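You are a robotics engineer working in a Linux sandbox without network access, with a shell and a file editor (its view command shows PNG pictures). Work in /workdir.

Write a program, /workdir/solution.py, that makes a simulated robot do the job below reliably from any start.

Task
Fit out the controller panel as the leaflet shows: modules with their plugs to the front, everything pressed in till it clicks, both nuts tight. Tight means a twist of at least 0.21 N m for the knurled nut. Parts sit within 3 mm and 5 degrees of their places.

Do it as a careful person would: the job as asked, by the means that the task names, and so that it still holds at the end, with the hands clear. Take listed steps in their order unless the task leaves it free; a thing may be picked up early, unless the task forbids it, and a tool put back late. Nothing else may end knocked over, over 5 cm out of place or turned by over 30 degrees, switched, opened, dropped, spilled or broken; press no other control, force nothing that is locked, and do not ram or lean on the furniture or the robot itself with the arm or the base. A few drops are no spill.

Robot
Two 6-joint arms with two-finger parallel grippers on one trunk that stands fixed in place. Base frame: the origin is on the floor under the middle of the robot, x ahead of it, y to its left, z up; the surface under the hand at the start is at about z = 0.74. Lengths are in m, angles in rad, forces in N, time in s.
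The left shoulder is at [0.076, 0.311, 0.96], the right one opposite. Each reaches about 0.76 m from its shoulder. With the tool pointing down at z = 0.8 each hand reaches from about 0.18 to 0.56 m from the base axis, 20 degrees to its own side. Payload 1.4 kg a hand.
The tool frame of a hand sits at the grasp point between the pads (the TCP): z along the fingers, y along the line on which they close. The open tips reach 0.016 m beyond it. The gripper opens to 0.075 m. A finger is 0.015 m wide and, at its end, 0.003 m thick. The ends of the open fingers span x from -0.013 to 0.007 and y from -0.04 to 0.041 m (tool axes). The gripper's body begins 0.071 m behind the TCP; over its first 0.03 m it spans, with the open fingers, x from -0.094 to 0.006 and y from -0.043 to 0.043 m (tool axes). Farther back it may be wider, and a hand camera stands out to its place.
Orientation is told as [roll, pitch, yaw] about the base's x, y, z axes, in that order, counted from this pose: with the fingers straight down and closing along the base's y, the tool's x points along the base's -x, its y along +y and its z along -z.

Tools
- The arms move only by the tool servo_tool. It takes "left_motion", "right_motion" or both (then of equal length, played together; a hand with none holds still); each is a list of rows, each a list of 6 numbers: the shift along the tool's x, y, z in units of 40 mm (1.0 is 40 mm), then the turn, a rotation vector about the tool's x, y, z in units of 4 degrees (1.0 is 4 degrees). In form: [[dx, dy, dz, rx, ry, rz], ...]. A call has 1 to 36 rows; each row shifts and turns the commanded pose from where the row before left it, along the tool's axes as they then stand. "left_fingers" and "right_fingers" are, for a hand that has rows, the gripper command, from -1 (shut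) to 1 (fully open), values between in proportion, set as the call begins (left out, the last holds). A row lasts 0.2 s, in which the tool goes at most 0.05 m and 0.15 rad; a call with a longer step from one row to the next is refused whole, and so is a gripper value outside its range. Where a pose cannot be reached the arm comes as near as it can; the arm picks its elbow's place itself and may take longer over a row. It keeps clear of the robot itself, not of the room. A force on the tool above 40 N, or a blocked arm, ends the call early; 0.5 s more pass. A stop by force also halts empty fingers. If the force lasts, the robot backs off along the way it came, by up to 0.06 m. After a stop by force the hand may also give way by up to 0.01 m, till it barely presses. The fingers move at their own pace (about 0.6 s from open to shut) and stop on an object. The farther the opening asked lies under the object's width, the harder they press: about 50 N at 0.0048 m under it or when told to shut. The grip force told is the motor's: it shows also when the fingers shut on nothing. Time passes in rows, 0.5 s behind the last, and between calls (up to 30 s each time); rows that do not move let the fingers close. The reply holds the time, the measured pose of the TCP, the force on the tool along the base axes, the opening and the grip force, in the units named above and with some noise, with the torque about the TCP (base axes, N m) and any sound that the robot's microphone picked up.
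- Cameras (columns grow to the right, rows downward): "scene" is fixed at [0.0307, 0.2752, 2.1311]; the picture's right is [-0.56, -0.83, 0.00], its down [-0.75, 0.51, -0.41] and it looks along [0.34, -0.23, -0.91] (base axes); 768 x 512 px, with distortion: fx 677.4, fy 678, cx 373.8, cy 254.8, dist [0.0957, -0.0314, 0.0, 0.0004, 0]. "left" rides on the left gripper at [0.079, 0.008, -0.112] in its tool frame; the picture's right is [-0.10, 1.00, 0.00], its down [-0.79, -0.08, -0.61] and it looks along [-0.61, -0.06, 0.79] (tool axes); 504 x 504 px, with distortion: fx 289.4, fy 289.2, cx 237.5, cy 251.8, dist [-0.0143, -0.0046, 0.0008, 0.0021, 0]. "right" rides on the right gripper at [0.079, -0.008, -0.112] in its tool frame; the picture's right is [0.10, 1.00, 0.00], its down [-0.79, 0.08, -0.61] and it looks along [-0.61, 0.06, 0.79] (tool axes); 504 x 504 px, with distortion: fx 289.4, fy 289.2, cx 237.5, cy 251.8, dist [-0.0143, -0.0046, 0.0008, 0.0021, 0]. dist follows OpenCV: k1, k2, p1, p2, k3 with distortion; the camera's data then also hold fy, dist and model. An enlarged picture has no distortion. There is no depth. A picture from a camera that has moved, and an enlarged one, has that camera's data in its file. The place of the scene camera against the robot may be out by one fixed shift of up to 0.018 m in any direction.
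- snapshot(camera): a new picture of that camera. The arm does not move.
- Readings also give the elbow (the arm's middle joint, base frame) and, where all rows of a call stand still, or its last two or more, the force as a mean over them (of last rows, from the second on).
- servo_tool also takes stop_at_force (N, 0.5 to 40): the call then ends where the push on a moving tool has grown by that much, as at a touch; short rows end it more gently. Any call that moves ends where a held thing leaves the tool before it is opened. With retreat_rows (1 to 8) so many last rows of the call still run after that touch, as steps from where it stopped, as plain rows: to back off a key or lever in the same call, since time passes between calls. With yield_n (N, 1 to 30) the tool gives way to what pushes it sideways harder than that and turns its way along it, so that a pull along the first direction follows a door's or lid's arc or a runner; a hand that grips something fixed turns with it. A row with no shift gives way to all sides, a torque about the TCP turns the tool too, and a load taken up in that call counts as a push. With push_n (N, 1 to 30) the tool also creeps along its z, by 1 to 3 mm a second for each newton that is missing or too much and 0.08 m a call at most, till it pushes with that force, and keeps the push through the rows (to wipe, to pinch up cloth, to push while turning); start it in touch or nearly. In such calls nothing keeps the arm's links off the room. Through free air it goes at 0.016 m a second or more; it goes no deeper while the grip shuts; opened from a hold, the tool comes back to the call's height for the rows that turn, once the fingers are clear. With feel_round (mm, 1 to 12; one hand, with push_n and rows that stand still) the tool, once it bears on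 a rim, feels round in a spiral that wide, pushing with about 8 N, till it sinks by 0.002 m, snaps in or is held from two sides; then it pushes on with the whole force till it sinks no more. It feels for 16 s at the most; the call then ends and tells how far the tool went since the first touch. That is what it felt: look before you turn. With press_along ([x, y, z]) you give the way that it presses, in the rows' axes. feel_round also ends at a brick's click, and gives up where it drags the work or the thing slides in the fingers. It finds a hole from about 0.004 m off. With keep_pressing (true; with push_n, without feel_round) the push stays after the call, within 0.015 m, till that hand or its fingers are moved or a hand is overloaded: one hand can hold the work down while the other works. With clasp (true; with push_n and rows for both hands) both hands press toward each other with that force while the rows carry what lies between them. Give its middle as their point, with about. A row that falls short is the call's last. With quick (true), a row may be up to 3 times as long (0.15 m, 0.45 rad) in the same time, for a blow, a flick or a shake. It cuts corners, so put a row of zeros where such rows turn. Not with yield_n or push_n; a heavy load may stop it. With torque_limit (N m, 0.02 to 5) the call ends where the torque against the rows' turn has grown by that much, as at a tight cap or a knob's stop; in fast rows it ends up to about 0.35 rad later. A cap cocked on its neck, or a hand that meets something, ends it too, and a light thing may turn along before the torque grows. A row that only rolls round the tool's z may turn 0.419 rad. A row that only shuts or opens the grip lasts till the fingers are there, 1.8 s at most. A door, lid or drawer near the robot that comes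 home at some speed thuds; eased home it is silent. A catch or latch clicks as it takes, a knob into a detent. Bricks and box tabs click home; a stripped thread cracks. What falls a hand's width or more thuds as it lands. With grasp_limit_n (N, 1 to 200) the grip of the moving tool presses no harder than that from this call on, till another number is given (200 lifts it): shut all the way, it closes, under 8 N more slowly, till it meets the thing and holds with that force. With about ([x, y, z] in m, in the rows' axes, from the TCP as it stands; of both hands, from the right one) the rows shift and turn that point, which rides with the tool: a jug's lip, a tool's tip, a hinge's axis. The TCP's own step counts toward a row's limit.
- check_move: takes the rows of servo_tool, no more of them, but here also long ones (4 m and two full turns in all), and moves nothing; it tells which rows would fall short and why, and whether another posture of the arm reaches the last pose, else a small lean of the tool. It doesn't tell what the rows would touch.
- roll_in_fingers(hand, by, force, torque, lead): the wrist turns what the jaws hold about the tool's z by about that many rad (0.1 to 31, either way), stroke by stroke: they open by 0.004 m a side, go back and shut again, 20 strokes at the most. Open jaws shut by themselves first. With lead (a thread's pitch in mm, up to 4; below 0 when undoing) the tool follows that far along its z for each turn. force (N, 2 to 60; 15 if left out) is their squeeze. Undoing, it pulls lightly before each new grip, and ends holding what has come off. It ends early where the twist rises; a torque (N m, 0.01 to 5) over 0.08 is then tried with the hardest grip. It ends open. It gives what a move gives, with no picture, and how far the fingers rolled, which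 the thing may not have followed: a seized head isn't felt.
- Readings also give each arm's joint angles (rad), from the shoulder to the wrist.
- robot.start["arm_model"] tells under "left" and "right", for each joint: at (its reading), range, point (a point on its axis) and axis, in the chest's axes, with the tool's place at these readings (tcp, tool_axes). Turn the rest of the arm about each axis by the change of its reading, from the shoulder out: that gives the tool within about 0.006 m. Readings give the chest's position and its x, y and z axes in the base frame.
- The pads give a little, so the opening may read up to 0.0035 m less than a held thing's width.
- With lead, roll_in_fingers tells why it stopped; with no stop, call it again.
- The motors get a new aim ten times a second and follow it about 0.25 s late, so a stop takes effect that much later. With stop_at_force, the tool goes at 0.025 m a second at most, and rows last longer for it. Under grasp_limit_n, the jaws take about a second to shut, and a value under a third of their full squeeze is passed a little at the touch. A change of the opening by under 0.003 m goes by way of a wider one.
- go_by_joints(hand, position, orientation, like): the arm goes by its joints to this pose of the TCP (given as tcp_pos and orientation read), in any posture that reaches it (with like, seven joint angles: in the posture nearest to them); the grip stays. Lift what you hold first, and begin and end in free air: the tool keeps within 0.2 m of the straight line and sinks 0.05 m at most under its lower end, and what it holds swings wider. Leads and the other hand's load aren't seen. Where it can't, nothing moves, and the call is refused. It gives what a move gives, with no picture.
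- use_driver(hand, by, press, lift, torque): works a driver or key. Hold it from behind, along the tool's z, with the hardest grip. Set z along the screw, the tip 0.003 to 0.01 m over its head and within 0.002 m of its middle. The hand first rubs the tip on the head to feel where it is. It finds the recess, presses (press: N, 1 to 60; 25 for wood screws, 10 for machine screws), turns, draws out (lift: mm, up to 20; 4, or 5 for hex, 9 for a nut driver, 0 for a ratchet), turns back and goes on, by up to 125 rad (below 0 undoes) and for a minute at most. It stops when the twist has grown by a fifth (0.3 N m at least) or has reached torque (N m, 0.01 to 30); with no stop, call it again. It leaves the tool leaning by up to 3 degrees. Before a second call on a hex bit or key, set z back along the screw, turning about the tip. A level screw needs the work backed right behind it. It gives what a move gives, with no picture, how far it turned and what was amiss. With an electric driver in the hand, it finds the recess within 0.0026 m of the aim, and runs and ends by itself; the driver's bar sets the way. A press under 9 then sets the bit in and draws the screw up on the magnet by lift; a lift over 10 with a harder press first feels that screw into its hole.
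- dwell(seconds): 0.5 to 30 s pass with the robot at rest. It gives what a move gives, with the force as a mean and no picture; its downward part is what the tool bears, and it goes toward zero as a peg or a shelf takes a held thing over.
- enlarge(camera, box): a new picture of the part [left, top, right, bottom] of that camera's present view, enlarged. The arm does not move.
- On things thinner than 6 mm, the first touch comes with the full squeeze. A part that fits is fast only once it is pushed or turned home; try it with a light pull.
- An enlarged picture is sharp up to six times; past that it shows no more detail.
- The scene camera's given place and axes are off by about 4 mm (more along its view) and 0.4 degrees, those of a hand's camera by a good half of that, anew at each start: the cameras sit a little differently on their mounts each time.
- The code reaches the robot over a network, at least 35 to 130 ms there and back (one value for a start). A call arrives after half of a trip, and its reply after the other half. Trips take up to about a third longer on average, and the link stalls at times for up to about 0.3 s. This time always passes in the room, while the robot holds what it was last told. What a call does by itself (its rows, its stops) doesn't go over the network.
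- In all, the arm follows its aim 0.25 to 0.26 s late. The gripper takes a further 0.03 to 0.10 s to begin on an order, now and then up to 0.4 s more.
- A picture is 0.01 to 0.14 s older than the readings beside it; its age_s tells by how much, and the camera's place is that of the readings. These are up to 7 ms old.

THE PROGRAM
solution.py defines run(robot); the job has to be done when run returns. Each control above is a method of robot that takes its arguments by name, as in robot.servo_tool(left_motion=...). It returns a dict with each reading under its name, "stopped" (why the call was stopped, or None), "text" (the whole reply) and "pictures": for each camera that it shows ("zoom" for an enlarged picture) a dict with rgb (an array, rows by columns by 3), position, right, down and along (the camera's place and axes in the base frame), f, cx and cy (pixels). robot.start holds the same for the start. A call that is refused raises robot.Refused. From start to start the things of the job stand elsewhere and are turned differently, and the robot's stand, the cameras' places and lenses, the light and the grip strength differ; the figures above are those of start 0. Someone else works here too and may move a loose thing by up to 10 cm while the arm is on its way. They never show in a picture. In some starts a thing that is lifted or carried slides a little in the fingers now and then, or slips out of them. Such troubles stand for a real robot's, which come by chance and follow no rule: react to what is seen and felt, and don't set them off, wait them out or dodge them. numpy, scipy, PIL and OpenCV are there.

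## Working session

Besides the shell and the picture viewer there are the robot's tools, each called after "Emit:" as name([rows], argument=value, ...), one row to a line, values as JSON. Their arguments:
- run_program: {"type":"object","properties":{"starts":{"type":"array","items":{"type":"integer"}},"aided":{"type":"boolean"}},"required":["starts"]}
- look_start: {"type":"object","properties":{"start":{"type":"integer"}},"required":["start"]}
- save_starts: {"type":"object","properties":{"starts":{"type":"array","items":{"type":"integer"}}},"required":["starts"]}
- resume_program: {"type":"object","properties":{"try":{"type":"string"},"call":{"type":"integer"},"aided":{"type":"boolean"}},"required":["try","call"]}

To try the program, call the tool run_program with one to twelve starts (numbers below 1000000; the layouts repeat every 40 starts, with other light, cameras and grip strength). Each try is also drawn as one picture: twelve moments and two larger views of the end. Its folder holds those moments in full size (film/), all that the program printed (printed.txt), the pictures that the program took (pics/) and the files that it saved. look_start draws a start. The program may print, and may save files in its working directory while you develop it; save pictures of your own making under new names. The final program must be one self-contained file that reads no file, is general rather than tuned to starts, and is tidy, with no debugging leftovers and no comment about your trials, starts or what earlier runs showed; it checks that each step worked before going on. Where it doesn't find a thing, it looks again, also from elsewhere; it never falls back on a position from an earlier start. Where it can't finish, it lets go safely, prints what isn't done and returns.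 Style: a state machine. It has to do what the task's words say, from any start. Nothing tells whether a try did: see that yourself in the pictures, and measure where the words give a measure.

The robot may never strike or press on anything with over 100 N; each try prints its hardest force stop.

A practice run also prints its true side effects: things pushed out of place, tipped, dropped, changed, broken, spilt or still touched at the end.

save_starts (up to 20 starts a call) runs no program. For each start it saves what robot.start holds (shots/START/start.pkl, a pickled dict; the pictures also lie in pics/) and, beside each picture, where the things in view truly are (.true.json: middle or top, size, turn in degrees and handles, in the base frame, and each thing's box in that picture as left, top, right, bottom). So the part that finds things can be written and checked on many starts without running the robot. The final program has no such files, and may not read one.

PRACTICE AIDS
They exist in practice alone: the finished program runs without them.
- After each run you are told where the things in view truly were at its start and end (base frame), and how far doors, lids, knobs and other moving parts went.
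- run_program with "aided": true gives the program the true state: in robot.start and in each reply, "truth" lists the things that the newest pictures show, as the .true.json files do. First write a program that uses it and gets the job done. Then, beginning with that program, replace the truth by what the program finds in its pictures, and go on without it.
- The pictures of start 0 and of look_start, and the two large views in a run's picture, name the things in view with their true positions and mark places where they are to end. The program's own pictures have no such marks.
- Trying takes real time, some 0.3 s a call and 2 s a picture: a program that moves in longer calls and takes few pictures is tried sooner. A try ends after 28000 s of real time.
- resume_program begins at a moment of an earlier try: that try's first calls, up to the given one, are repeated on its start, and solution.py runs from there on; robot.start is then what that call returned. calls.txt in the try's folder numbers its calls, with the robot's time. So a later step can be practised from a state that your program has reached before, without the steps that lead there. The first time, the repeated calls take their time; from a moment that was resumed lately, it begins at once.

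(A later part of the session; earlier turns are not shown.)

```bash
cd /workdir; cat src/g_plan.py
```

```text
# ---------------------------------------------------------------- planning a move

CAMERA_BERTH = 6


class Terrain:
    """The heights of the things on the table, each grown by a few margins."""

    MARGINS = (0, 2, 5, 12)

    def __init__(self, things):
        heights = np.zeros((np.ptp(WORK_AREA, axis=0) / MM).astype(int), np.uint8)
        solids = [apply(thing.pose, solid[2]) for thing in things if thing.pose is not None
                  for solid in thing.shape.solids]
        for points in sorted(solids, key=lambda points: points[:, 2].max()):
            hull = cv2.convexHull(np.round((points[:, :2] - WORK_AREA[0])[:, ::-1] / MM * 8).astype(np.int32))
            cv2.fillConvexPoly(heights, hull, round((points[:, 2].max() - TABLE_Z) / MM), cv2.LINE_8, 3)
        heights = cv2.erode(heights, np.ones((2, 2)))
        discs = [cv2.getStructuringElement(cv2.MORPH_ELLIPSE, (2 * m + 1, 2 * m + 1)) for m in self.MARGINS]
        self.heights = [cv2.dilate(heights, disc) for disc in discs]

    def crowding(self, poses, points):
        """For each pose, into how many of the margins the points reach."""
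        counts = [np.zeros(0, int)]
        last = np.array(self.heights[0].shape) - 1
        for first in range(0, len(poses), 300):
            some = poses[first:first + 300, :3]
            places = np.float32((some[..., :3] @ points.T + some[..., 3:] - np.r_[WORK_AREA[0], TABLE_Z][:, None]) / MM)
            pose, point = np.nonzero(places[:, 2] < self.heights[0].max() + 6)
            x, y, z = places[pose, :, point].T
            cells = (x + 1).astype(int).clip(0, last[0]), (y + 1).astype(int).clip(0, last[1])
            counts.append(sum(np.bincount(pose[(heights[cells] > 0) & (z < heights[cells] + margin / 3 - 0.3)],
                                          minlength=len(some)) > 0
                              for margin, heights in zip(self.MARGINS, self.heights)))
        return np.concatenate(counts)

    def veiling(self, eyes, points):
        """For each eye, the share of the points that it can't see."""
        rays = points + np.linspace(0.04, 1, 25)[:, None, None] * (eyes[:, None, None] - points)
        x, y, z = np.moveaxis((rays - np.r_[WORK_AREA[0], TABLE_Z]) / MM, -1, 0)
        last = np.array(self.heights[0].shape) - 1
        tops = self.heights[0][(x + 1).astype(int).clip(0, last[0]), (y + 1).astype(int).clip(0, last[1])]
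        return (z < tops - 1.0).any(1).mean(1)


class Grips:
    """Ways to grip a part: the tool's poses in the part's frame before and after the fingers shut."""

    def __init__(self, rows):
        self.rows = rows
        self.entry, self.held = (np.reshape([row[i] for row in rows], (-1, 4, 4)) for i in (0, 1))
        self.span, self.width, self.cost = (np.array([row[i] for row in rows], float) for i in (2, 3, 4))

    def only(self, indices):
        return Grips([self.rows[i] for i in indices])


@functools.lru_cache(maxsize=None)
def grips_of(kind, up, fine=True):
    """The grips on a part that lies with this axis upward; the coarse ones are enough for looking ahead."""
    body = kind.make(PAINT["grey"]).solids[0][2]
    level = np.roll(up, 1)
    rows = []
    for heading in np.arange(0, 360, 90 if kind is not NUT else 15 if fine else 360) * DEG:
        forward = turned_about(np.array(up), heading, level)
        box = frame(body.mean(0), np.c_[forward, np.cross(up, forward), up])
        length, width, height = np.ptp(apply(inv(box), body), axis=0) / MM
        depths = [depth for depth in kind.depths if depth < height + 6] or [height - 1]
        if width > 60:
            continue
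        for lean in [*range(-60, 71, 5), 57.5] if fine else range(-60, 71, 15):
            tool = leaning(0, lean * DEG)
            x, _, z = apply(tool, PAD).T
            for depth in depths if fine else depths[::2]:
                lift = height / 2 - depth - z.min()
                touching = np.abs(z + lift) < height / 2
                for ahead in np.array([0, -0.15, -0.3, 0.15] if fine and kind is not NUT else [0]) * length:
                    forth = ahead - x[touching].mean()
                    area = (touching & (np.abs(x + forth) < length / 2)).sum() * 1.5 ** 2
                    cost = ((max(depths) - depth) / 6 + abs(ahead) / 10 + abs(lean - 20) / 40 + max(0, 140 - area) / 60)
                    for skew in kind.skews if fine else [0]:
                        span = min(width / np.cos(skew * DEG) + 1.7 * depth * abs(np.tan(skew * DEG)), 62)
                        entry, held = (box @ shift(ahead) @ yawed(angle) @ shift(forth - ahead, 0, lift) @ tool
                                       for angle in (skew * DEG, 0))
                        rows.append((entry, held, round(span), round(width), cost + abs(skew) / 12, (heading, lean)))
    return Grips(rows)


class Move:
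    """One hand takes a part with a grip and brings it to a target, which is its seat or a stand on the table."""

    def __init__(self, hand, grip, target, cost):
        self.hand, self.grip, self.target, self.cost = hand, grip, target, cost
        self.entry, self.held, self.span, self.width = grip[:4]

    @property
    def skew(self):
        return np.linalg.norm(gap(self.entry, self.held)[3:])


def strain(hand, poses, openings, terrain, least_slack=0.05):
    """How awkward each tool pose is; endless where it is out of reach or the gripper would hit something."""
    openings = np.broadcast_to(openings, poses.shape[:-2])
    slack = np.minimum(hand.slack(poses), hand.slack(raised(poses, 40 * MM)) + 0.03)
    cost = np.where(slack > least_slack, 8 * np.maximum(0.25 - slack, 0), np.inf)
    for opening in np.unique(openings[np.isfinite(cost)]):
        these = np.isfinite(cost) & (openings == opening)
        lowest = (poses[these][:, 2, :3] @ gripper_shape(round(opening)).corners.T).min(1) + poses[these][:, 2, 3]
        cost[these] += np.where(lowest < TABLE_Z, np.inf, 0)
        these &= np.isfinite(cost)
        crowding = terrain.crowding(poses[these], gripper_shape(round(opening), berth=CAMERA_BERTH).skin)
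        cost[these] += np.array([0, 0.2, 0.8, 2, np.inf])[crowding]
    return cost


def lenient_strain(hand, poses, openings, terrain):
    """The strain, where poses that are only just out of bounds may be taken at a price."""
    return np.minimum(strain(hand, poses, openings, terrain),
                      4 + strain(hand, raised(poses, 3 * MM), openings - 3, terrain, 0.01))


def with_blindness(costs, hand, poses, part, pose, terrain):
    """The costs of tool poses, raised where the hand's camera would have a poor view of the part at a pose."""
    corners = apply(pose, part.shape.solids[0][2])
    corners = corners[::max(1, len(corners) // 8)]
    these = np.isfinite(costs)
    eyes = (poses[these] @ hand.mount)[:, :3, 3]
    hidden = terrain.veiling(eyes, np.vstack([corners, (corners + corners.mean(0)) / 2]))
    costs[these] += 1.5 * hidden + 6 * hidden ** 4
    return costs


def seats_of(part):
    """The poses in which the hand may leave a part at its place, with what each costs."""
    if part.kind is NUT:
        return np.array([part.goal @ shift(z=NUT.catch) @ yawed(yaw * DEG) for yaw in range(0, 360, 15)]), np.zeros(24)
    seats = [(np.eye(4), 0)]
    if part.kind is MODULE:
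        seats += [(shift(z=6) @ frame(R=turn([roll * DEG, 0, 0])), abs(roll) / 3) for roll in (-4.5, 4.5, 6)]
    else:
        seats += [(shift(z=8), 0.3)] if part.kind is BAR else [(shift(z=2.5), 1.5)]
        seats += [(seat @ yawed(np.pi), cost) for seat, cost in seats]
    return np.array([part.goal @ seat for seat, _ in seats]), np.array([cost for _, cost in seats])


def seating_cost(hand, part, held, widths, terrain, judge=strain):
    """For each seat and each grip, how awkward it is to leave the part there. A nut's top has to be in view."""
    seats, costs = seats_of(part)
    poses = seats[:, None] @ held
    unseen = (part.kind is NUT) & (poses[..., 2, 2] > -np.cos(44 * DEG))
    costs = np.where(unseen, np.inf, judge(hand, poses, widths + 2, terrain) + costs[:, None])
    return seats, with_blindness(costs, hand, raised(poses, 5 * MM), part, raised(seats[0], 5 * MM), terrain)


def stands_for(part, terrain, any_way):
    """Poses on the free table near the robot in which a part can be put down."""
    turns = [(0, 0, 0)] if part.kind is not FUSE else []
    if any_way and part.kind.foot:
        turns += [(90, 0, 0), (-90, 0, 0), (0, 90, 0), (0, -90, 0)]
    stands = [frame((x, y, TABLE_Z - (part.shape.corners @ R.T)[:, 2].min()), turn(UP * yaw * DEG) @ R)
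              for R in (turn(np.array(rotvec) * DEG) for rotvec in turns)
              for x in (0.36, 0.43) for y in np.linspace(-0.24, 0.24, 5)
              for yaw in range(0, 360, 30)]
    stands = np.reshape(stands, (-1, 4, 4))
    footprint = part.shape.skin[::4]
    return stands[terrain.crowding(stands, footprint) == 0]


class Planner:
    """Finds the next move that brings a part nearer to its seat, among the other things as they lie."""

    def __init__(self, hands, part, things, failures):
        self.hands, self.part, self.failures = hands, part, failures
        self.terrain = Terrain([thing for thing in things if thing is not part])
        self.known_stands = {}

    def takes(self, hand, grips):
        """What each grip costs on the part as it lies; more where one like it has come to nothing."""
        poses = self.part.footing @ grips.entry
        costs = grips.cost + strain(hand, poses, grips.span + 8, self.terrain)
        for move in self.failures:
            costs += (move.hand is hand) * ((grips.entry * move.entry)[:, :3, :3].sum((1, 2)) > 1 + 2 * np.cos(0.3))
        return with_blindness(costs, hand, raised(poses, 25 * MM), self.part, self.part.pose, self.terrain)

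    def to_seat(self):
        """The best move straight to the seat, if there is one."""
        moves = []
        for hand in self.hands:
            grips = grips_of(self.part.kind, upward_axis(self.part.pose))
            seats, _ = seats_of(self.part)
            grips = grips.only(np.flatnonzero((hand.slack(seats[:, None] @ grips.held) > 0.05).any(0)))
            taking = self.takes(hand, grips)
            grips, taking = grips.only(np.flatnonzero(np.isfinite(taking))), taking[np.isfinite(taking)]
            seats, seating = seating_cost(hand, self.part, grips.held, grips.width, self.terrain)
            moves.append(self.cheapest(hand, grips, seats, taking + seating))
        return min(filter(None, moves), key=lambda move: move.cost, default=None)

    @staticmethod
    def cheapest(hand, grips, targets, costs):
        if not np.isfinite(costs).any():
            return None
        target, grip = np.unravel_index(costs.argmin(), costs.shape)
        return Move(hand, grips.rows[grip], targets[target], costs.min())

    def stands(self, any_way):
        """The stands, and for each what the way on from there to the seat costs."""
        if any_way in self.known_stands:
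            return self.known_stands[any_way]
        stands = stands_for(self.part, self.terrain, any_way)
        grips = Grips([row for up in {upward_axis(stand) for stand in stands}
                       for row in grips_of(self.part.kind, up, False).rows])
        onward = np.full(len(stands), np.inf)
        links = [(grips.cost + strain(hand, stands[:, None] @ grips.held, grips.span + 8, self.terrain),
                  seating_cost(hand, self.part, grips.held, grips.width, self.terrain)[1].min(0))
                 for hand in self.hands]
        for _ in range(3):
            for handling, seating in links:
                rest = np.minimum(seating, 5 + (handling + onward[:, None]).min(0, initial=np.inf))
                onward = np.minimum(onward, (handling + rest).min(1, initial=np.inf))
        self.known_stands[any_way] = stands, onward
        return stands, onward

    def to_stand(self, any_way):
        """The best move to a stand from which the part can go on, if there is one."""
        stands, onward = self.stands(any_way)
        stands, onward = stands[np.isfinite(onward)], onward[np.isfinite(onward)]
        moves = []
        for hand in self.hands:
            grips = grips_of(self.part.kind, upward_axis(self.part.pose))
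            taking = self.takes(hand, grips)
            best = {grips.rows[i][5]: i for i in np.argsort(-taking) if np.isfinite(taking[i])}
            grips, taking = grips.only(best.values()), taking[list(best.values())]
            leaving = strain(hand, stands[:, None] @ grips.held, grips.span + 8, self.terrain)
            moves.append(self.cheapest(hand, grips, stands, 4 + taking + leaving + 0.7 * onward[:, None]))
        return min(filter(None, moves), key=lambda move: move.cost, default=None)

    def move_aside(self):
        return self.to_stand(False) or self.to_stand(True)

    def next_move(self):
        return self.to_seat() or self.move_aside()

    def hindrance(self, move):
        """What a move that was planned among other things costs among these."""
        leaving = strain(move.hand, (move.target @ move.held)[None], move.width + 2, self.terrain)
        return (self.takes(move.hand, Grips([move.grip])) + leaving)[0]

    @staticmethod
    def present_grip(hand):
        held, width = inv(hand.hold), round(hand.opening + 1)
        return Grips([(held, held, width, width, 0.0)])

    def load_to_seat(self, hand):
        """The best move to the seat for the part as it lies in the fingers, if there is one."""
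        grips = self.present_grip(hand)
        seats, costs = seating_cost(hand, self.part, grips.held, grips.width, self.terrain, lenient_strain)
        return self.cheapest(hand, grips, seats, costs)

    def load_to_stand(self, hand):
        """The best move to a stand for the part as it lies in the fingers, if there is one."""
        grips = self.present_grip(hand)
        for any_way, limit in ((False, np.inf), (True, np.inf), (True, 50)):
            stands, onward = self.stands(any_way)
            leaving = lenient_strain(hand, stands[:, None] @ grips.held, grips.width + 8, self.terrain)
            move = self.cheapest(hand, grips, stands, leaving + np.minimum(onward, limit)[:, None])
            if move is not None:
                return move
        return None


class Drag:
    """A pull on the bar, with the shut fingertips in one of its holes, that leaves it nearer and easier to grip."""

    def __init__(self, hands, bar, terrain):
        self.bar = bar
        options = []
        for hand, side in itertools.product(hands, (-1, 1)):
            hole = np.array([side * BAR_HOLE, 0, BAR.height - 3]) * MM
            spot = apply(bar.pose, hole)
            outward = unit((spot - hand.chain.points[1]) * (1, 1, 0))
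            tools = np.array([self.tip_down(np.arctan2(outward[1], outward[0]), lean * DEG, roll * DEG)
                              for lean in np.arange(40, 61, 2.5) for roll in (0, -60, 60)])
            costs = strain(hand, frame(spot) @ tools, 0, terrain) + np.abs(tools[:, 2, 1])
            for veer, length in itertools.product(range(-45, 46, 15), (50, 75, 100)):
                pull = -turned_about(UP, veer * DEG, outward) * length * MM
                trail = self.trail(hole, pull)
                cost = (costs + strain(hand, frame(spot + pull) @ tools, 0, terrain) + 40 * pull @ outward
                        + np.array([0, 0.1, 0.3, 0.6, 3])[terrain.crowding(trail, bar.shape.skin)].max()
                        + 10 * np.linalg.norm(spot - hand.chain.points[1]))
                options.append((cost.min(), hand, hole, tools[cost.argmin()], pull))
        self.cost, self.hand, self.hole, self.tool, self.pull = min(options, key=lambda option: option[0])

    @staticmethod
    def tip_down(heading, lean, roll):
        """The tool's pose about the lowest corner of its shut fingertips."""
        tool = leaning(heading, lean) @ yawed(roll)
        return shift(*-apply(tool, FINGER_TIP + (0, 2.9 * np.sign(-tool[2, 1].round(3)), 0))) @ tool

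    def trail(self, hole, pull):
        """The bar's poses as it trails behind the hole."""
        poses = [self.bar.footing]
        for _ in range(5):
            spot, tail = apply(poses[-1], [hole, hole * (-0.55, 0, 1)])
            swing = angle_about(UP, spot - tail, spot + pull / 5 - tail)
            poses.append(nudged(poses[-1], np.r_[pull / 5, UP * swing], spot))
        return np.array(poses[1:])

    def start(self, height):
        return frame(apply(self.bar.pose, self.hole) - 2 * MM * unit(self.pull) + height * MM * UP) @ self.tool

    def run(self):
        hand, spot = self.hand, apply(self.bar.pose, self.hole)
        shares = np.r_[0, 0, np.linspace(0, 1, 16), 1]
        postures = hand.solve(np.array([frame(share * self.pull) @ self.start(0) for share in shares]))
        forces = [-min(3 + 3 * i, 9) * UP + np.clip(i - 2, 0, 6) * unit(self.pull) for i in range(len(shares))]
        hand.send(hand.aims_for(postures) + [hand.bend(q, force, spot + share * self.pull)
                                             for q, force, share in zip(postures, forces, shares)])
        hand.relax()
        self.bar.lies(self.trail(self.hole, self.pull)[-1], doubt_of((15, 15, 1), (2, 2, 10)))
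```

```bash
cd /workdir; sed -n 1,330p src/h_job.py
```

```text
# ---------------------------------------------------------------- the job

FOUND = 0.56
CLICK_FORCES = (16, 20, 24)
TOP_GRIP = 6.5
AWKWARD = 6.0


class Job:
    """The state machine. Each state is a method that does one step, checks it and gives the next state."""

    def __init__(self, robot):
        self.robot = robot
        self.panel = Thing("panel", panel_shape())
        self.parts = parts_list(self.panel)
        self.waiting = list(self.parts)
        self.done = []
        self.fixtures = [Thing("plug rack", rack_shape(192, 9)), Thing("fuse rack", rack_shape(114, 14)),
                         Thing("rest", rest_shape())]
        self.things = [self.panel] + self.fixtures + self.waiting
        self.hands = [Hand(robot, side, self.things) for side in HANDS]
        self.scene_fix = np.eye(4)
        self.ghosts = []
        self.failures = []
        self.tries = collections.Counter()
        self.part = self.hand = self.planner = self.move = self.origin = None
        self.descent = self.miss = self.tug = self.strokes = self.heights = None
        self.inspected = False

    def run(self):
        state = self.survey
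        while state is not None:
            self.tries[state.__name__] += 1
            if self.tries[state.__name__] > (80 if state in (self.land, self.adjust, self.push, self.screw) else 12):
                state = self.finish
            try:
                state = state()
            except (Trouble, self.robot.Refused) as trouble:
                print(f"{state.__name__}: {trouble}")
                state = None if state == self.finish else self.recover

    # ------------------------------------------------------------ looking

    def scene_view(self):
        """The scene camera's view of the work area, sharpened by enlarged pictures, with both arms out of the way."""
        for hand in self.hands:
            hand.park()
        whole = Picture(self.robot.snapshot(camera="scene")["pictures"]["scene"])
        pixels = whole.project([(x, y, TABLE_Z + 0.02) for x in (0.31, 0.83) for y in (-0.48, 0.48)])
        low, high = pixels.min(0).clip(0, whole.size), pixels.max(0).clip(0, whole.size)
        size = whole.size * whole.focal[0] * 0.75 * MM / np.linalg.norm(whole.eye - (0.57, 0, TABLE_Z))
        counts = np.ceil((high - low) / (0.9 * size)).astype(int)
        pictures = [whole]
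        for corner in itertools.product(*map(np.linspace, low, high - size, counts)):
            reply = self.robot.enlarge(camera="scene", box=[int(v) for v in np.r_[corner, corner + size]])
            pictures.append(Picture(reply["pictures"]["zoom"]))
        for picture in pictures:
            picture.pose = self.scene_fix @ picture.pose
        return Overview(pictures)

    def search_for(self, things, view, doubt, ghosts=()):
        """Searches a view for the things, the larger and the brighter ones first, and notes those that it shows."""
        order = ["module", "rack", "bar", "relay", "fuse", "plug", "nut", "rest"]
        old = {thing: thing.pose for thing in things}
        for thing in things:
            thing.pose = None
        for thing in sorted(things, key=lambda thing: (order.index(thing.name.split()[-1]), "white" not in thing.name)):
            fit = search(view, thing, [other for other in self.things if other.pose is not None] + list(ghosts))
            lenience = 0.04 * min(self.tries["find"], 3) * (old[thing] is None)
            if fit.score > (FOUND - lenience if thing.loose else 0.35):
                thing.lies(fit.pose, fit.doubt + doubt)
        for kind in (MODULE, PLUG):
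            self.tell_grey_from_white([part for part in self.waiting if part in things and part.pose is not None
                                       and part.kind is kind and part.colour in ("grey", "white")], view)
        for thing, pose in old.items():
            if thing.pose is None and pose is not None and not any(
                    other.pose is not None and other.loose and np.linalg.norm(other.pose[:3, 3] - pose[:3, 3]) < 15 * MM
                    for other in self.things):
                thing.pose = pose

    @staticmethod
    def tell_grey_from_white(pair, view):
        if len(pair) == 2:
            grey, white = (view.lightness(part.shape, part.pose) for part in pair)
            if grey > 1.1 * white > 20:
                pair[0].pose, pair[1].pose = pair[1].pose, pair[0].pose

    def search_by_hand(self, hand, point):
        """Looks down on a point of the table with a hand's camera and searches there for what is missing."""
        self.use(hand)
        picture = hand.look_at(np.asarray(point))
        hand.sight(self.panel, picture)
        picture.pose = hand.pose @ hand.mount
        missing = [thing for thing in self.things if thing.pose is None]
        self.search_for(missing, Overview([picture]), doubt_of((6, 6, 1), (0.5, 0.5, 2)))

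    def use(self, hand):
        self.hand = hand
        for other in self.hands:
            if other is not hand:
                other.park()

    def survey(self):
        """Finds the panel, and by it how the scene camera truly stands, and then all other things."""
        view = self.scene_view()
        fit = search(view, self.panel, [])
        if fit.score < 0.45:
            return self.survey_by_hand
        seen = fit_pose([view], self.panel.shape, fit.pose, doubt_of((10, 10, 12), (0.5, 0.5, 1)), (), (7, 4, 3, 3)).pose
        self.panel.lies(frame((*seen[:2, 3], TABLE_Z)) @ yawed(yaw_of(seen)), doubt_of(0.15, 0.07))
        self.scene_fix = self.panel.pose @ inv(seen)
        view.pose = self.scene_fix @ view.pose
        for things in (self.things[1:], [part for part in self.waiting if part.kind is BAR]):
            self.search_for(things, view, doubt_of((2.5, 2.5, 0.3), (0.3, 0.3, 2)))
        return self.calibrate

    def survey_by_hand(self):
        """Looks for the panel with the hands' cameras, where the scene camera doesn't show it."""
        for hand, y in itertools.product(self.hands, (0.05, 0.25)):
            self.use(hand)
            fit = search(Overview([hand.look_at(np.array([0.55, y * hand.way]))]), self.panel, [])
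            if fit.score > 0.4:
                self.panel.lies(frame((*fit.pose[:2, 3], TABLE_Z)) @ yawed(yaw_of(fit.pose)), doubt_of(0.15, 0.07))
                return self.calibrate
        return self.finish

    def calibrate(self):
        """Lets each hand learn how its camera sits and how far its arm is out, by looking at the panel."""
        for hand in self.hands:
            self.use(hand)
            hand.calibrate()
            seen = 0
            for x, y, z, lean in ((-105, 100, 190, 10), (-25, 30, 140, 35)):
                hand.travel(self.panel.pose @ shift(x, y * hand.way, z) @ leaning(0, lean * DEG), FULL_OPENING, 3)
                seen += hand.sight(self.panel, hand.picture())
            if not seen:
                return self.survey
        return self.tour

    def find(self):
        """Looks for all waiting parts anew with the scene camera."""
        self.search_for(list(self.waiting), self.scene_view(), doubt_of((3, 3, 0.3), (0.3, 0.3, 2)), self.ghosts)
        return self.tour

    def tour(self):
        """Goes over the table with the hands' cameras for as long as a part is missing."""
        spots = [(0.52, 0.32), (0.68, 0.3), (0.55, 0.03), (0.36, 0.12), (0.36, 0.42)]
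        aside = turned_about(UP, 2.4 * self.tries["tour"], np.array([0.03, 0, 0]))[:2]
        for (x, y), hand in itertools.product(spots, self.hands):
            if all(part.pose is not None for part in self.waiting):
                break
            self.search_by_hand(hand, (x, y * hand.way) + aside)
        return self.choose

    def look_around(self):
        """The part isn't where it was known to be: looks for it around there."""
        part = self.part
        ghost = Thing("ghost", part.shape, True).lies(part.pose)
        part.pose = None
        self.search_by_hand(self.hand, ghost.pose[:2, 3])
        if part.pose is not None:
            return self.choose
        self.ghosts = self.ghosts[-3:] + [ghost]
        return self.find

    # ------------------------------------------------------------ choosing

    def choose(self):
        """Takes up the next part in the leaflet's order; of two like parts, the one that is easier to get."""
        if any(hand.popped for hand in self.hands):
            return self.inspect
        if not self.waiting:
            return self.finish
        if self.waiting[0].kind is BAR and not self.inspected:
            return self.inspect
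        self.part = part = self.waiting[0]
        twin = next((other for other in self.waiting[1:] if other.name == part.name and other.pose is not None), None)
        if twin is not None:
            efforts = []
            for _ in range(2):
                efforts.append(self.effort(part))
                self.swap(part, twin)
            if efforts[1] < efforts[0] or part.pose is None:
                self.swap(part, twin)
        return self.find if part.pose is None else self.way_home() or self.plan

    def effort(self, part):
        if part.pose is not None and np.linalg.norm(part.pose[:2, 3] - part.goal[:2, 3]) < 10 * MM:
            return 0.0
        move = None if part.pose is None else self.plan_for(part).next_move()
        return np.inf if move is None else move.cost

    def way_home(self):
        """The state that brings the part home if it already stands in its place."""
        if self.part.started and self.tries["press"] < 6:
            return self.reach_nut if self.part.kind is NUT else self.press
        return None

    @staticmethod
    def swap(part, twin):
        part.pose, part.doubt, twin.pose, twin.doubt = twin.pose, twin.doubt, part.pose, part.doubt

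    def plan_for(self, part, things=None):
        return Planner(self.hands, part, self.things if things is None else things, self.failures)

    def plan(self):
        """Finds a move for the next part. Where that is awkward, the bar is pulled nearer or room is made first."""
        self.part = part = self.waiting[0]
        self.planner = self.plan_for(part)
        self.move = move = self.planner.next_move()
        flat = apply(part.pose, part.shape.corners)[:, 2].max() < TABLE_Z + 11 * MM
        if part.kind is BAR and (move is None or flat and move.skew > 20 * DEG and self.tries["drag"] < 5):
            self.tug = Drag(self.hands, part, self.planner.terrain)
            if np.isfinite(self.tug.cost):
                return self.drag
        if move is None or move.cost > AWKWARD and self.tries["set_down"] < 3:
            self.make_room(np.inf if move is None else move.cost)
        return self.find if self.move is None else self.approach

    def make_room(self, cost):
        """Where a much easier move is barred by loose parts, plans to take the worst of these out of the way."""
        easy = self.plan_for(self.part, [thing for thing in self.things if not thing.loose]).next_move()
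        if easy is None or easy.cost > cost - 2.5:
            return
        least = self.plan_for(self.part, []).hindrance(easy)
        harms = {other: self.plan_for(self.part, [other]).hindrance(easy) - least
                 for other in self.waiting[1:] if other.pose is not None}
        for other in sorted((other for other in harms if harms[other] > 0.8), key=harms.get, reverse=True):
            planner = self.plan_for(other)
            move = planner.move_aside()
            if move is not None and move.cost < cost + 3:
                self.part, self.planner, self.move = other, planner, move
                return

    def drag(self):
        """Pulls the bar nearer and looks where it has got to."""
        hand, part, tug = self.tug.hand, self.part, self.tug
        self.use(hand)
        hand.travel(tug.start(28), 0)
        self.origin = part.pose
        for height in (10, 2):
            if not hand.sight(part, hand.picture()):
                return self.look_around
            if self.has_moved(6, 8):
                return self.plan
            hand.glide([tug.start(height)], 0.25)
        tug.run()
        hand.glide([raised(hand.pose, 35 * MM)], 0.4, FULL_OPENING)
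        return self.choose if hand.sight(part, hand.picture()) else self.look_around

    # ------------------------------------------------------------ picking up

    def above(self, height):
        """The tool's pose for the planned grip, raised till the fingertips are so many mm over the part."""
        pose = self.part.footing @ self.move.entry
        top = apply(self.part.pose, self.part.shape.corners)[:, 2].max()
        return raised(pose, top + height * MM - apply(pose, PAD * MM)[:, 2].min())

    def approach(self):
        """Goes over the part and makes sure that it is still there."""
        hand, part, move = self.move.hand, self.part, self.move
        self.use(hand)
        openings = np.minimum(move.span + np.array([18, 13, 8]), FULL_OPENING)
        costs = strain(hand, np.array([part.footing @ move.entry] * 3), openings, self.planner.terrain)
        hand.travel(self.above(25), openings[np.argmin(costs + [0, 0.3, 1])])
        self.origin = part.pose
        if not hand.sight(part, hand.picture()):
            self.failures.append(move)
            return self.look_around
        return self.way_home() or (self.plan if self.has_moved(8, 10) else self.pick)

    def has_moved(self, shifts, turns):
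        """Whether the part lies more than so many mm or degrees from where the move was planned for it."""
        moved = gap(self.origin, self.part.pose)
        return np.linalg.norm(moved[:3]) > shifts * MM or np.linalg.norm(moved[3:]) > turns * DEG

    def pick(self):
        """Lowers the fingers around the part, shuts them and lifts it. For a flat one they bear on the table."""
        hand, part, move = self.hand, self.part, self.move
        self.failures.append(move)
        hand.sounds.clear()
        for height in (6, 3):
            hand.glide([self.above(height)], 0.5 if height > 3 else 0.2)
            if not hand.sight_closely(part):
                return self.look_around
            if self.has_moved(15, 20):
                return self.plan
            aside = (inv(self.above(height)) @ hand.pose)[1, 3] / MM
            if abs(aside) < (hand.opening - move.span) / 2 - 2.5:
                break
        entry = part.footing @ move.entry
        hand.glide([entry], 0.2)
        short = gap(entry, hand.pose)[2]
        if short > 1.5 * MM:
            hand.glide([raised(entry, -0.5 * short)], 0.2)
        if gap(entry, hand.pose)[2] > 5 * MM:
            hand.lift(30)
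            return self.plan
        if apply(entry, PAD * MM)[:, 2].min() < TABLE_Z + 4.5 * MM:
            force = -UP * (8 if part.kind is BAR else 2.5)
            hand.send(hand.aim + np.outer((0.5, 1), hand.bend(hand.q, force, entry[:3, 3])))
        slide = (inv(hand.pose) @ entry)[:3, 3] * (1, 0, 1)
        hand.send(hand.aim, 0, still=3)
        if not move.width - 4.5 < hand.opening < move.width + 7:
            hand.grip(min(move.span + 12, FULL_OPENING))
            hand.lift(30)
            return self.look_around
        hand.load, hand.hold = part, frame(slide) @ inv(move.held)
        self.origin, part.pose = part.footing, None
        hand.lift(45, 0.5)
        picture = hand.close_up(part, hand.pose @ hand.hold)
        if not hand.sight_load(picture, 3, 3):
            hand.sight_load(picture, 8, 15)
        return self.carry

    def carry(self):
        """Chooses where to take the part, as it now lies in the fingers."""
        self.move = self.planner.load_to_seat(self.hand) if self.part is self.waiting[0] else None
        return self.set_down if self.move is None else self.hover

    def set_down(self):
        """Stands the part on the table, to be taken anew."""
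        hand, part = self.hand, self.part
        move = self.planner.load_to_stand(hand)
        target = self.origin if move is None else move.target
        hand.travel(raised(target, 25 * MM) @ inv(hand.hold))
        hand.sight_load(hand.close_up(part, hand.pose @ hand.hold), 3, 4)
        hand.glide([raised(target, 14 * MM) @ inv(hand.hold)], 0.3)
```

```bash
cd /workdir; sed -n 331,660p src/h_job.py; cat devtail.py
```

```text
        Descent(hand, target @ inv(hand.hold), target[:3, 3]).run(2.0)
        hand.relax()
        spot = (hand.pose @ hand.hold)[:3, 3]
        part.lies(frame((*spot[:2], target[2, 3]), target[:3, :3]), doubt_of((6, 6, 0.5), (0.7, 0.7, 4)))
        hand.release(8)
        hand.lift(30)
        return self.choose

    # ------------------------------------------------------------ fitting

    def over_seat(self, height):
        """The part's pose so many mm above where it first touches the panel."""
        part, target = self.part, self.move.target
        return raised(target, part.goal[2, 3] + (part.kind.touch + height) * MM - target[2, 3])

    def hover(self):
        """Brings the part over its seat and measures both."""
        hand, part = self.hand, self.part
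        point = self.over_seat(0)[:3, 3]
        steps = np.array([(0, 0, 32), (0, -14, 32), (0, 14, 32), (0, 0, 50), (0, 0, 70)])
        poses = np.array([shift(*self.panel.pose[:3, :3] @ step) @ self.over_seat(0) for step in steps])
        costs = (self.planner.terrain.crowding(poses, part.shape.skin) + [0, 0.3, 0.3, 1.2, 1.8]
                 + lenient_strain(hand, poses @ inv(hand.hold), round(hand.opening), self.planner.terrain))
        hand.travel(poses[costs.argmin()] @ inv(hand.hold))
        picture, hold = hand.picture(), hand.hold
        seen = hand.sight_load(picture, 2, 2) or hand.sight_load(picture, 8, 15)
        if not (hand.sight(self.panel, picture, point) and seen):
            return self.back_off
        if np.linalg.norm(gap(hold, hand.hold)[3:]) > 6 * DEG:
            return self.carry
        hand.glide([self.over_seat(15) @ inv(hand.hold)], 0.3)
        picture = hand.close_up(part, hand.pose @ hand.hold, part.goal)
        hand.sight(self.panel, picture, point)
        hand.sight_load(picture, 1, 1)
        self.descent = Descent(hand, self.over_seat(0) @ inv(hand.hold), point)
        return self.land

    def sunk(self, miss):
        """How many mm the part is in at such a miss; for the bar, at its higher end."""
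        return -miss[2] / MM - BAR_HOLE * abs(miss[3]) * (self.part.kind is BAR)

    def land(self):
        """Lands the part lightly on its socket and looks whether it is in, or near enough to be pushed in."""
        kind, descent = self.part.kind, self.descent
        descent.run()
        pose = self.hand.load_in_place()
        if pose is None:
            return self.back_off
        self.miss = gap(self.over_seat(0), pose)
        if np.linalg.norm(self.miss[:2]) > 12 * MM or self.miss[2] > 10 * MM:
            return self.back_off
        if kind is NUT:
            return self.push if self.sunk(self.miss) > 2.5 else self.adjust
        aside = np.abs(self.miss[:2] - descent.spot).max() / MM + abs(self.miss[5]) * BAR_HOLE * (kind is BAR)
        return self.push if self.sunk(self.miss) > 1.5 or aside < 1.5 + 0.1 * descent.runs else self.adjust

    def adjust(self):
        if self.descent.runs >= (12 if self.part.kind is NUT else 8):
            return self.back_off
        self.descent.take_out(self.miss)
        return self.land

    def back_off(self):
        """Lifts the part off to begin again, every other time with a new grip."""
        self.hand.relax()
        self.hand.lift(25)
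        return self.hover if self.tries["back_off"] % 2 else self.set_down

    def push(self):
        """Pushes the part in, harder and with a wiggle if need be. One that came in aslant only goes partway."""
        hand, kind, descent = self.hand, self.part.kind, self.descent
        aslant = tilt_of(self.move.target) > 1 * DEG
        if kind is BAR:
            forces, depth, enough, least = (6, 7), kind.touch, 14, 9
        elif kind is NUT:
            forces, depth, enough, least = (5, 5), kind.touch - kind.catch, 7, 4.5
        elif aslant:
            forces, depth, enough, least = (7, 8), kind.touch - kind.catch, 3, 2.5
        else:
            forces, depth, enough, least = CLICK_FORCES, kind.touch, np.inf, min(3.5, kind.touch - kind.catch - 0.3)
        aside = self.miss[:2] - descent.spot
        sunk = self.sunk(self.miss)
        for i, force in enumerate(forces):
            if sunk > 1.5:
                step, steer = -UP * (depth - 2) * MM, (0, 0)
            else:
                step, steer = np.zeros(3), -2 * aside / max(np.linalg.norm(aside), 1 * MM)
            descent.press(force, step, steer, 1.5 * (i > 0), 0.15 * (i > 0 and kind is BAR))
            if hand.heard("snap"):
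                return self.let_go
            pose = hand.load_in_place()
            sunk = sunk if pose is None else self.sunk(gap(self.over_seat(0), pose))
            if sunk > enough or i > 0 and sunk < least:
                break
        if sunk < least:
            return self.adjust
        return self.regrip if aslant else self.let_go

    def regrip(self):
        """Takes the module that stands aslant in its bay by its very top, where the fingers clear its neighbour."""
        hand, part = self.hand, self.part
        hand.relax()
        part.lies(hand.pose @ hand.hold, doubt_of(2, 2))
        hand.release(5)
        for look in range(4):
            excess = (part.kind.height - TOP_GRIP) * MM - apply(inv(part.pose) @ hand.pose, PAD * MM)[:, 2].min()
            if look and abs(excess) < 1.2 * MM:
                break
            hand.glide([frame(part.pose[:3, 2] * excess) @ hand.pose], 0.2)
            picture = hand.close_up(part, part.pose)
            fit = hand.find(part, picture, part.pose, doubt_of(2, 2), hand.pose[:3, 3])
            part.pose = fit.pose if fit.score > SEEN else part.pose
        hand.send(hand.aim, 0, still=2)
        if abs(hand.opening - self.move.width + 1) > 3:
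            hand.grip(self.move.width + 5)
            hand.lift(25)
            return self.check
        hand.load, hand.hold = part, inv(hand.pose) @ part.pose
        picture = hand.close_up(part, part.pose, part.goal)
        hand.sight(self.panel, picture, part.goal[:3, 3])
        hand.sight_load(picture, 2, 2)
        self.move.target = part.goal
        self.miss = gap(self.over_seat(0), hand.pose @ hand.hold)
        self.descent = Descent(hand, self.over_seat(0) @ inv(hand.hold), self.over_seat(0)[:3, 3])
        return self.push

    def let_go(self):
        """Opens the fingers and lifts them off; beside a module's neighbour, no wider than need be."""
        hand, part = self.hand, self.part
        hand.relax()
        part.lies(hand.pose @ hand.hold, doubt_of(2, 2))
        if part.kind is MODULE:
            hand.release(3.5, -part.goal[:3, 1] * MM)
        else:
            hand.release(5)
        hand.lift(32)
        return self.reach_nut if part.kind is NUT else self.check

    def check(self):
        """Looks whether the part sits in its place, and whether it has clicked."""
        hand, part = self.hand, self.part
        seat = part.nearest_seat(part.pose)
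        picture = hand.close_up(part, seat, raised(seat, 10 * MM))
        hand.sight(self.panel, picture, seat[:3, 3])
        clicked = hand.heard("snap")
        guess = seat if clicked or part.kind is BAR else between(seat, part.pose, 0.8)
        fit = hand.find(part, picture, guess, doubt_of((1, 1, 3), 2), seat[:3, 3])
        if fit.score < SEEN:
            return self.fitted if clicked else self.look_around
        part.pose = fit.pose
        off = part.off_seat(fit.pose)
        if not part.started:
            return self.fitted if clicked and off[2] < 4.5 * MM else self.plan
        if clicked or off[2] < 1.5 * MM and (part.kind is BAR or self.tries["press"] >= 3):
            return self.fitted
        return self.way_home() or self.plan

    def press(self):
        """Presses a part home that stands in its place. The fingertips stand apart on it, so that it can't rock."""
        part = self.part
        length, width, _ = np.ptp(part.shape.solids[0][2], axis=0) / MM
        opening = max(width - 11, 0)
        spot = np.array([np.clip(70 * part.pose[2, 0], -length / 5, length / 5), 0, part.kind.height]) * MM
        top = apply(part.pose, spot)
        righting = (apply(part.nearest_seat(part.pose), spot) - top) * (1, 1, 0)
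        tools = [leaning(yaw_of(self.panel.pose) + yaw * DEG, lean * DEG)
                 for yaw in range(-30, 31, 15) for lean in range(10, 61, 5)]
        poses = np.array([frame(top) @ shift(*-apply(tool, FINGER_TIP)) @ tool for tool in tools])
        terrain = Terrain([thing for thing in self.things if thing is not part])
        costs = [strain(hand, raised(poses, 2 * MM), opening, terrain) + (hand is not self.hand)
                 + 3 * poses[:, 2, 2] + np.abs(poses[:, 0, 1]) for hand in self.hands]
        if not np.isfinite(costs).any():
            return self.plan
        side, best = np.unravel_index(np.argmin(costs), np.shape(costs))
        hand = self.hands[side]
        self.use(hand)
        hand.travel(raised(poses[best], 16 * MM), opening)
        hand.sight(self.panel, hand.picture(), top)
        descent = Descent(hand, poses[best], top)
        hand.sounds.clear()
        descent.run()
        for i, force in enumerate((8, 8) if part.kind is BAR else CLICK_FORCES[:2]):
            if not hand.heard("snap"):
                descent.press(force, 0.6 * righting, wiggle=1.5 * i)
        hand.relax()
        hand.glide([raised(hand.pose, 20 * MM)], 0.4, 40)
        return self.check

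    # ------------------------------------------------------------ the nuts

    def measure_nut(self):
        """How many mm the nut stands over its seat; None where it isn't seen on its stud."""
        hand, part = self.hand, self.part
        picture = hand.close_up(part, part.pose, part.goal)
        hand.sight(self.panel, picture, part.pose[:3, 3])
        fit = hand.find(part, picture, part.pose, doubt_of((0.7, 0.7, 2.5), 1), part.pose[:3, 3])
        if fit.score < 0.8 * SEEN:
            return None
        part.pose = raised(part.goal, fit.pose[2, 3] - part.goal[2, 3])
        return (part.pose[2, 3] - part.goal[2, 3]) / MM

    def reach_nut(self):
        """Brings the open fingers around the nut on its stud."""
        part = self.part
        part.lies(raised(part.goal, np.clip(part.pose[2, 3] - part.goal[2, 3], 0, NUT.catch * MM)), doubt_of(2, 2))
        self.strokes = Strokes(self.hands, part, Terrain([thing for thing in self.things if thing is not part]))
        self.use(self.strokes.hand)
        self.hand.travel(self.strokes.start(NUT.catch + 22), Strokes.OPENING)
        height = self.measure_nut()
        if height is None:
            return self.look_around
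        self.hand.glide([self.strokes.start(height + 6)], 0.3)
        self.hand.sight(self.panel, self.hand.close_up(part, part.pose), part.pose[:3, 3])
        self.hand.glide([self.strokes.start(height)], 0.2)
        self.heights = [height]
        return self.screw

    def screw(self):
        """Gives the nut a stroke and watches it sink."""
        heights = self.heights
        self.strokes.line_up(heights[-1])
        self.strokes.turn(heights[-1])
        self.strokes.go_back(heights[-1])
        height = self.measure_nut()
        if height is None:
            self.hand.lift(30)
            return self.reach_nut
        heights.append(height)
        return self.tighten if len(heights) > 2 and heights[-3] - height < 0.4 and height < 1.5 else self.screw

    def tighten(self):
        """Twists the nut tight; screws on where it turns out not to be down yet."""
        height = self.heights[-1]
        self.strokes.line_up(height)
        if not self.strokes.tighten():
            self.strokes.go_back(height)
            return self.screw
        self.hand.grip(Strokes.OPENING)
        self.hand.lift(40)
        return self.fitted

    def fitted(self):
        """Counts the part as one with the panel from now on."""
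        self.done.append(self.part)
        self.assemble(self.done)
        self.waiting.remove(self.part)
        self.things.remove(self.part)
        self.tries.clear()
        self.failures.clear()
        return self.choose

    def assemble(self, parts):
        self.panel.shape = functools.reduce(lambda shape, part: shape.joined(part.shape, part.seat), parts,
                                            panel_shape())

    def inspect(self):
        """Looks over the parts that have clicked in, and puts those that have come loose back on the list."""
        self.inspected = not any(part.kind.foot for part in self.waiting)
        plugged = [part.colour for part in self.done if part.kind is PLUG]
        bare = [part for part in self.done if not (part.kind is MODULE and part.colour in plugged)]
        for row in filter(None, ([part for part in bare if part.kind is kind] for kind in (MODULE, PLUG, RELAY, FUSE))):
            aside = np.mean([part.seat[1, 3] for part in row]) / MM
            hand = self.hands[0 if aside > -10 else 1]
            self.use(hand)
            hand.travel(self.panel.pose @ shift(-90, aside, 135) @ leaning(0, 20 * DEG), FULL_OPENING, 3)
            hand.sight(self.panel, hand.picture())
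            for part in row:
                self.assemble([other for other in self.done if other is not part])
                if not self.still_home(part):
                    self.done.remove(part)
                    self.things.append(part)
                    self.waiting = sorted(self.waiting + [part], key=self.parts.index)
                self.assemble(self.done)
        for hand in self.hands:
            hand.popped = False
        return self.choose

    def still_home(self, part):
        """Whether a part is still pressed in; if not, notes where it is."""
        hand, seat = self.hand, part.goal
        picture = hand.close_up(part, seat, raised(seat, 10 * MM))
        hand.sight(self.panel, picture, seat[:3, 3])
        fit = hand.find(part, picture, raised(seat, 1.5 * MM), doubt_of((0.7, 0.7, 3), 1.5), seat[:3, 3])
        part.lies(fit.pose if fit.score > SEEN else None, doubt_of(2, 2))
        return fit.count < 30 or fit.score > 0.3 and (fit.score < SEEN or part.off_seat(fit.pose)[2] < 2.6 * MM)

    # ------------------------------------------------------------ trouble and the end

    def recover(self):
        """After a move was cut short or the load was lost: backs off upward and carries on from there."""
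        hand = self.hand
        if hand is None or self.panel.pose is None:
            return self.survey
        if hand.load and hand.heard("snap"):
            return self.let_go
        opening = None if hand.load else min(hand.opening + 8, FULL_OPENING)
        if hand.overstretched:
            hand.fold_back()
        hand.send(hand.q + hand.lag[:, 0], opening, grasp_limit_n=200)
        hand.glide([hand.aloft(raised(hand.pose, 20 * MM))], 0.5)
        return self.carry if hand.load else self.choose

    def finish(self):
        """Tells what isn't done, puts down what a hand still holds and takes both hands away."""
        if self.waiting:
            print("Not done:", ", ".join(part.name for part in self.waiting))
        else:
            print("The panel is fitted out.")
        with contextlib.suppress(Trouble):
            if self.hand is not None and self.hand.load:
                self.set_down()
        for hand in self.hands:
            if hand.parked:
                continue
            hand.release(8)
            hand.park()


def run(robot):
    Job(robot).run()


# ======== development instrumentation (not part of the final program)
import pickle as _pickle, time as _time, traceback as _tb
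_LOG = open('log.txt', 'w'); _REC = []; _N = [0]; _T = [0.0]; _LOOKS = []
np.set_printoptions(precision=1, suppress=True, linewidth=220)
def log(*a):
    print(f'[{_N[0]} {_T[0]:.0f}s]', *a, file=_LOG, flush=True)
def md(v): return np.r_[v[:3] * 1e3, v[3:] / DEG]
def pr(T): return np.r_[T[:3, 3] * 1e3, turn_of(T[:3, :3]) / DEG]
_STD = ('t:', 'left_', 'right_', 'chest ', 'left joints', 'right joints')
class Spy:
    def __init__(s, robot): s._r = robot; s.start = robot.start; s.Refused = robot.Refused
    def __getattr__(s, name):
        def call(**k):
            r = getattr(s._r, name)(**k); _N[0] += 1; _T[0] = r.get('t', _T[0])
            for shot in r.get('pictures', {}).values(): shot['call'] = _N[0]
            _REC.append((name, k, {a: b if a != 'pictures' else {c: {e: f for e, f in d.items() if e != 'rgb'} for c, d in b.items()} for a, b in r.items()}))
            extra = [l for l in r['text'].split('\n') if l and not l.startswith(_STD + ('stops so far',))]
            if (extra and name not in ('snapshot', 'enlarge')) or r['stopped']: log('   >>', name, r['stopped'], ' | '.join(extra)[:400])
            return r
        return call
_pinit = Picture.__init__
def _pi(self, shot, *a, **k):
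    _pinit(self, shot, *a, **k); self.call = shot.get('call', 0)
Picture.__init__ = _pi
_find = find_pose
def find_pose(pictures, shape, guess, doubt, pivot, others=(), **k):
    t = _time.process_time(); f = _find(pictures, shape, guess, doubt, pivot, others, **k)
    name = next((th.name for th in _THINGS if th.shape is shape), '?')
    own = apply(inv(guess), pivot)
    log(f'   fit#{len(_LOOKS)} {name} {f.score:.2f}/{f.count} d', md(np.r_[apply(f.pose, own) - pivot, gap(guess, f.pose)[3:]]), 'prior', md(np.sqrt(np.diag(doubt))), 'post', md(np.sqrt(np.diag(f.doubt))) if f.doubt is not None else None, f'{_time.process_time() - t:.1f}s')
    _LOOKS.append(dict(name=name, pics=[(p.call, p.pose.copy(), p.grain) for p in pictures], shape=(shape.solids, shape.edges), guess=guess, doubt=doubt, pivot=pivot, pose=f.pose, score=f.score, post=f.doubt, others=[(o.solids, T, s) for o, T, s in others]))
    return f
_correct = Arm.correct; _FIX = []
def _co(self, thing, fit, point):
    _FIX.append(dict(side=self.side, name=thing.name, q=self.q.copy(), sense=self.sense.copy(), seen=inv(self.pose) @ fit.pose, pose=thing.pose.copy(), post=fit.doubt, point=point, call=_N[0], aim=self.aim.copy()))
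    return _correct(self, thing, fit, point)
Arm.correct = _co
_THINGS = []
_hinit = Hand.__init__
def _hi(self, robot, side, things):
    global _THINGS
    _THINGS = things; _hinit(self, robot, side, things)
Hand.__init__ = _hi
def _desc(m, part):
    if m is None: return 'NONE'
    G = m.target @ m.held; lean = np.degrees(np.arccos(-G[2, 2])); hd = lambda T: np.degrees(np.arctan2(-T[0, 1], T[1, 1]))
    tip = apply(m.held, FINGER_TIP * MM) / MM
    return (f"{m.hand.side} lean {lean:.0f} " + (f"from {hd(part.pose @ m.entry):.0f} " if part.pose is not None else '') + f"to {hd(G):.0f} tip {tip.round(0)} skew {np.degrees(np.linalg.norm(gap(m.entry, m.held)[3:])):.0f} "
            + (f'seat dz {(m.target[2, 3] - part.goal[2, 3]) / MM:.0f}' if np.linalg.norm(m.target[:2, 3] - part.goal[:2, 3]) < .01 else f'stand {pr(m.target)}') + f' cost {m.cost:.1f}')
def _wrap(name):
    inner = getattr(Job, name)
    def state(self):
        log(f'== {name}', self.part.name if self.part else '')
        t = _time.process_time(); nxt = inner(self); h = self.hand
        if name in ('survey', 'find', 'tour', 'look_around'):
            log('   ', ' | '.join(f'{th.name} {None if th.pose is None else pr(th.pose).round(0)}' for th in self.things if name == 'survey' or th is self.part or th.pose is None))
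        if name in ('plan', 'carry'): log('   ', self.part.name, _desc(self.move, self.part))
        if nxt == self.drag: log('    tug', self.tug.hand.side, 'tool', pr(self.tug.tool), 'pull', self.tug.pull * 1e3, 'bar', pr(self.part.pose))
        if name == 'drag' and self.part.pose is not None: log('    bar now', pr(self.part.pose))
        if name == 'land' and self.miss is not None: log('    miss', md(self.miss), 'F', h.reading('wrist_force'))
        if name == 'push': log('    read', md(self.part.off_seat(h.pose @ h.hold)))
        if name == 'push' and h.heard('snap'): h.load_in_place()
        if name == 'regrip' and h.load: log('    regripped', round(h.opening, 1), 'depth', round(64 - apply(inv(h.hold), PAD * MM)[:, 2].min() * 1e3, 1), 'miss', md(self.miss))
        if name == 'pick' and h.load: log('    opening', round(h.opening, 1), 'hold vs plan', pr(self.move.held @ h.hold))
        if name in ('screw', 'reach_nut') and self.heights: log('    height', round(self.heights[-1], 2), 'start err', md(gap(self.strokes.start(self.heights[-1]), h.pose)))
        if name == 'check' and self.part.pose is not None: log('    off seat', md(self.part.off_seat(self.part.pose)))
        if _time.process_time() - t > 4: log(f'    cpu {_time.process_time() - t:.0f}s')
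        if _T[0] > _LIMIT[0]: raise SystemExit
        return nxt
    state.__name__ = name; setattr(Job, name, state)
_finish = Job.finish
def _skip(self):
    if not self.waiting or self.panel.pose is None or not _SKIP: return _finish(self)
    log('!!!! GIVING UP on', self.waiting[0].name); print('gave up on', self.waiting[0].name)
    self.tries.clear(); h = self.hand
    if h is not None:
        with contextlib.suppress(Trouble):
            if h.load: self.set_down()
        with contextlib.suppress(Trouble):
            h.load = None; h.send(h.q + h.lag[:, 0], min(h.opening + 12, 75), grasp_limit_n=200); h.glide([h.aloft(raised(h.pose, .03))], .5)
    p = self.waiting.pop(0)
    self.waiting[:] = [o for o in self.waiting if not (p.kind is MODULE and o.kind is PLUG and o.colour == p.colour)]
    return self.choose
_skip.__name__ = 'finish'; Job.finish = _skip
for _n, _f in list(vars(Job).items()):
    if callable(_f) and getattr(_f, '__code__', None) is not None and _f.__code__.co_argcount == 1 and _n not in ('run', 'scene_view', 'measure_nut', 'way_home') and not _n.startswith('_'): _wrap(_n)
_search = search
def search(view, thing, known):
    f = _search(view, thing, known); log(f'   search {thing.name} {f.score:.2f}'); return f
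_lip = Hand.load_in_place
def _li(self):
    p = _lip(self); log('    in place', None if p is None else md(self.load.off_seat(p))); return p
Hand.load_in_place = _li
_tight = Strokes.tighten
def _ti(self):
    h = self.hand; n = len(_REC); ok = _tight(self); s = h.side
    log('    tighten', ok, 'head', [round(np.degrees(r[s + '_orientation'][2]), 1) for _, _, r in _REC[n:]], 'open', [round(r[s + '_opening'] * 1e3, 1) for _, _, r in _REC[n:]], 'Tz', [r[s + '_wrist_torque'][2] for _, _, r in _REC[n:]]); return ok
Strokes.tighten = _ti
_dp = Descent.press
def _pp(self, force, step, steer=(0, 0), wiggle=0.0, twist=0.0):
    h = self.hand; a = h.pose; _dp(self, force, step, steer, wiggle, twist)
    W = np.linalg.solve(h.chain.jacobian(h.q, self.point).T, (h.aim - h.q - self.lead) * STIFFNESS)
    log(f'    pressed {h.side[0]} lean {np.degrees(np.arccos(-a[2, 2])):.0f} asked {force:.1f} step', np.asarray(step) * 1e3, 'got', W[:3], 'moved', md(gap(a, h.pose)))
Descent.press = _pp
_sh = Job.still_home
def _shm(self, part):
    ok = _sh(self, part); log('    still home', part.name, ok, None if part.pose is None else md(part.off_seat(part.pose))); return ok
Job.still_home = _shm
_sc = Hand.sight_closely
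def _scl(self, part):
    a = part.pose; ok = _sc(self, part)
    if np.linalg.norm(gap(a, part.pose)[3:]) > .5: log('    ATTITUDE changed', md(gap(a, part.pose)))
    return ok
Hand.sight_closely = _scl
_tr = Trouble.__init__
def _tro(self, *a): _tr(self, *a); log('    TROUBLE', *a)
Trouble.__init__ = _tro
_LIMIT = [560]; _SKIP = True
def _start_number(robot):
    p = np.array(robot.start['pictures']['scene']['position'])
    return next((n for n, q in _STARTS.items() if np.linalg.norm(p - q) < 1e-3), None)
_survey = Job.calibrate
def _sv(self):
    nxt = _survey(self); n = _start_number(self.robot); keep = _PLAN.get(n)
    if keep is not None and len(self.waiting) == 20: self.waiting[:] = [self.waiting[i] for i in keep]
    return nxt
_sv.__name__ = 'calibrate'; Job.calibrate = _sv
_run = run
def run(robot):
    try: _run(Spy(robot))
    except SystemExit: print('dev time limit')
    except Exception: log(_tb.format_exc()); print(_tb.format_exc()[-600:])
    finally: _pickle.dump(dict(start={a: b for a, b in robot.start.items() if a != 'pictures'}, rec=_REC, looks=_LOOKS, fix=_FIX), open('rec.pkl', 'wb'))
```

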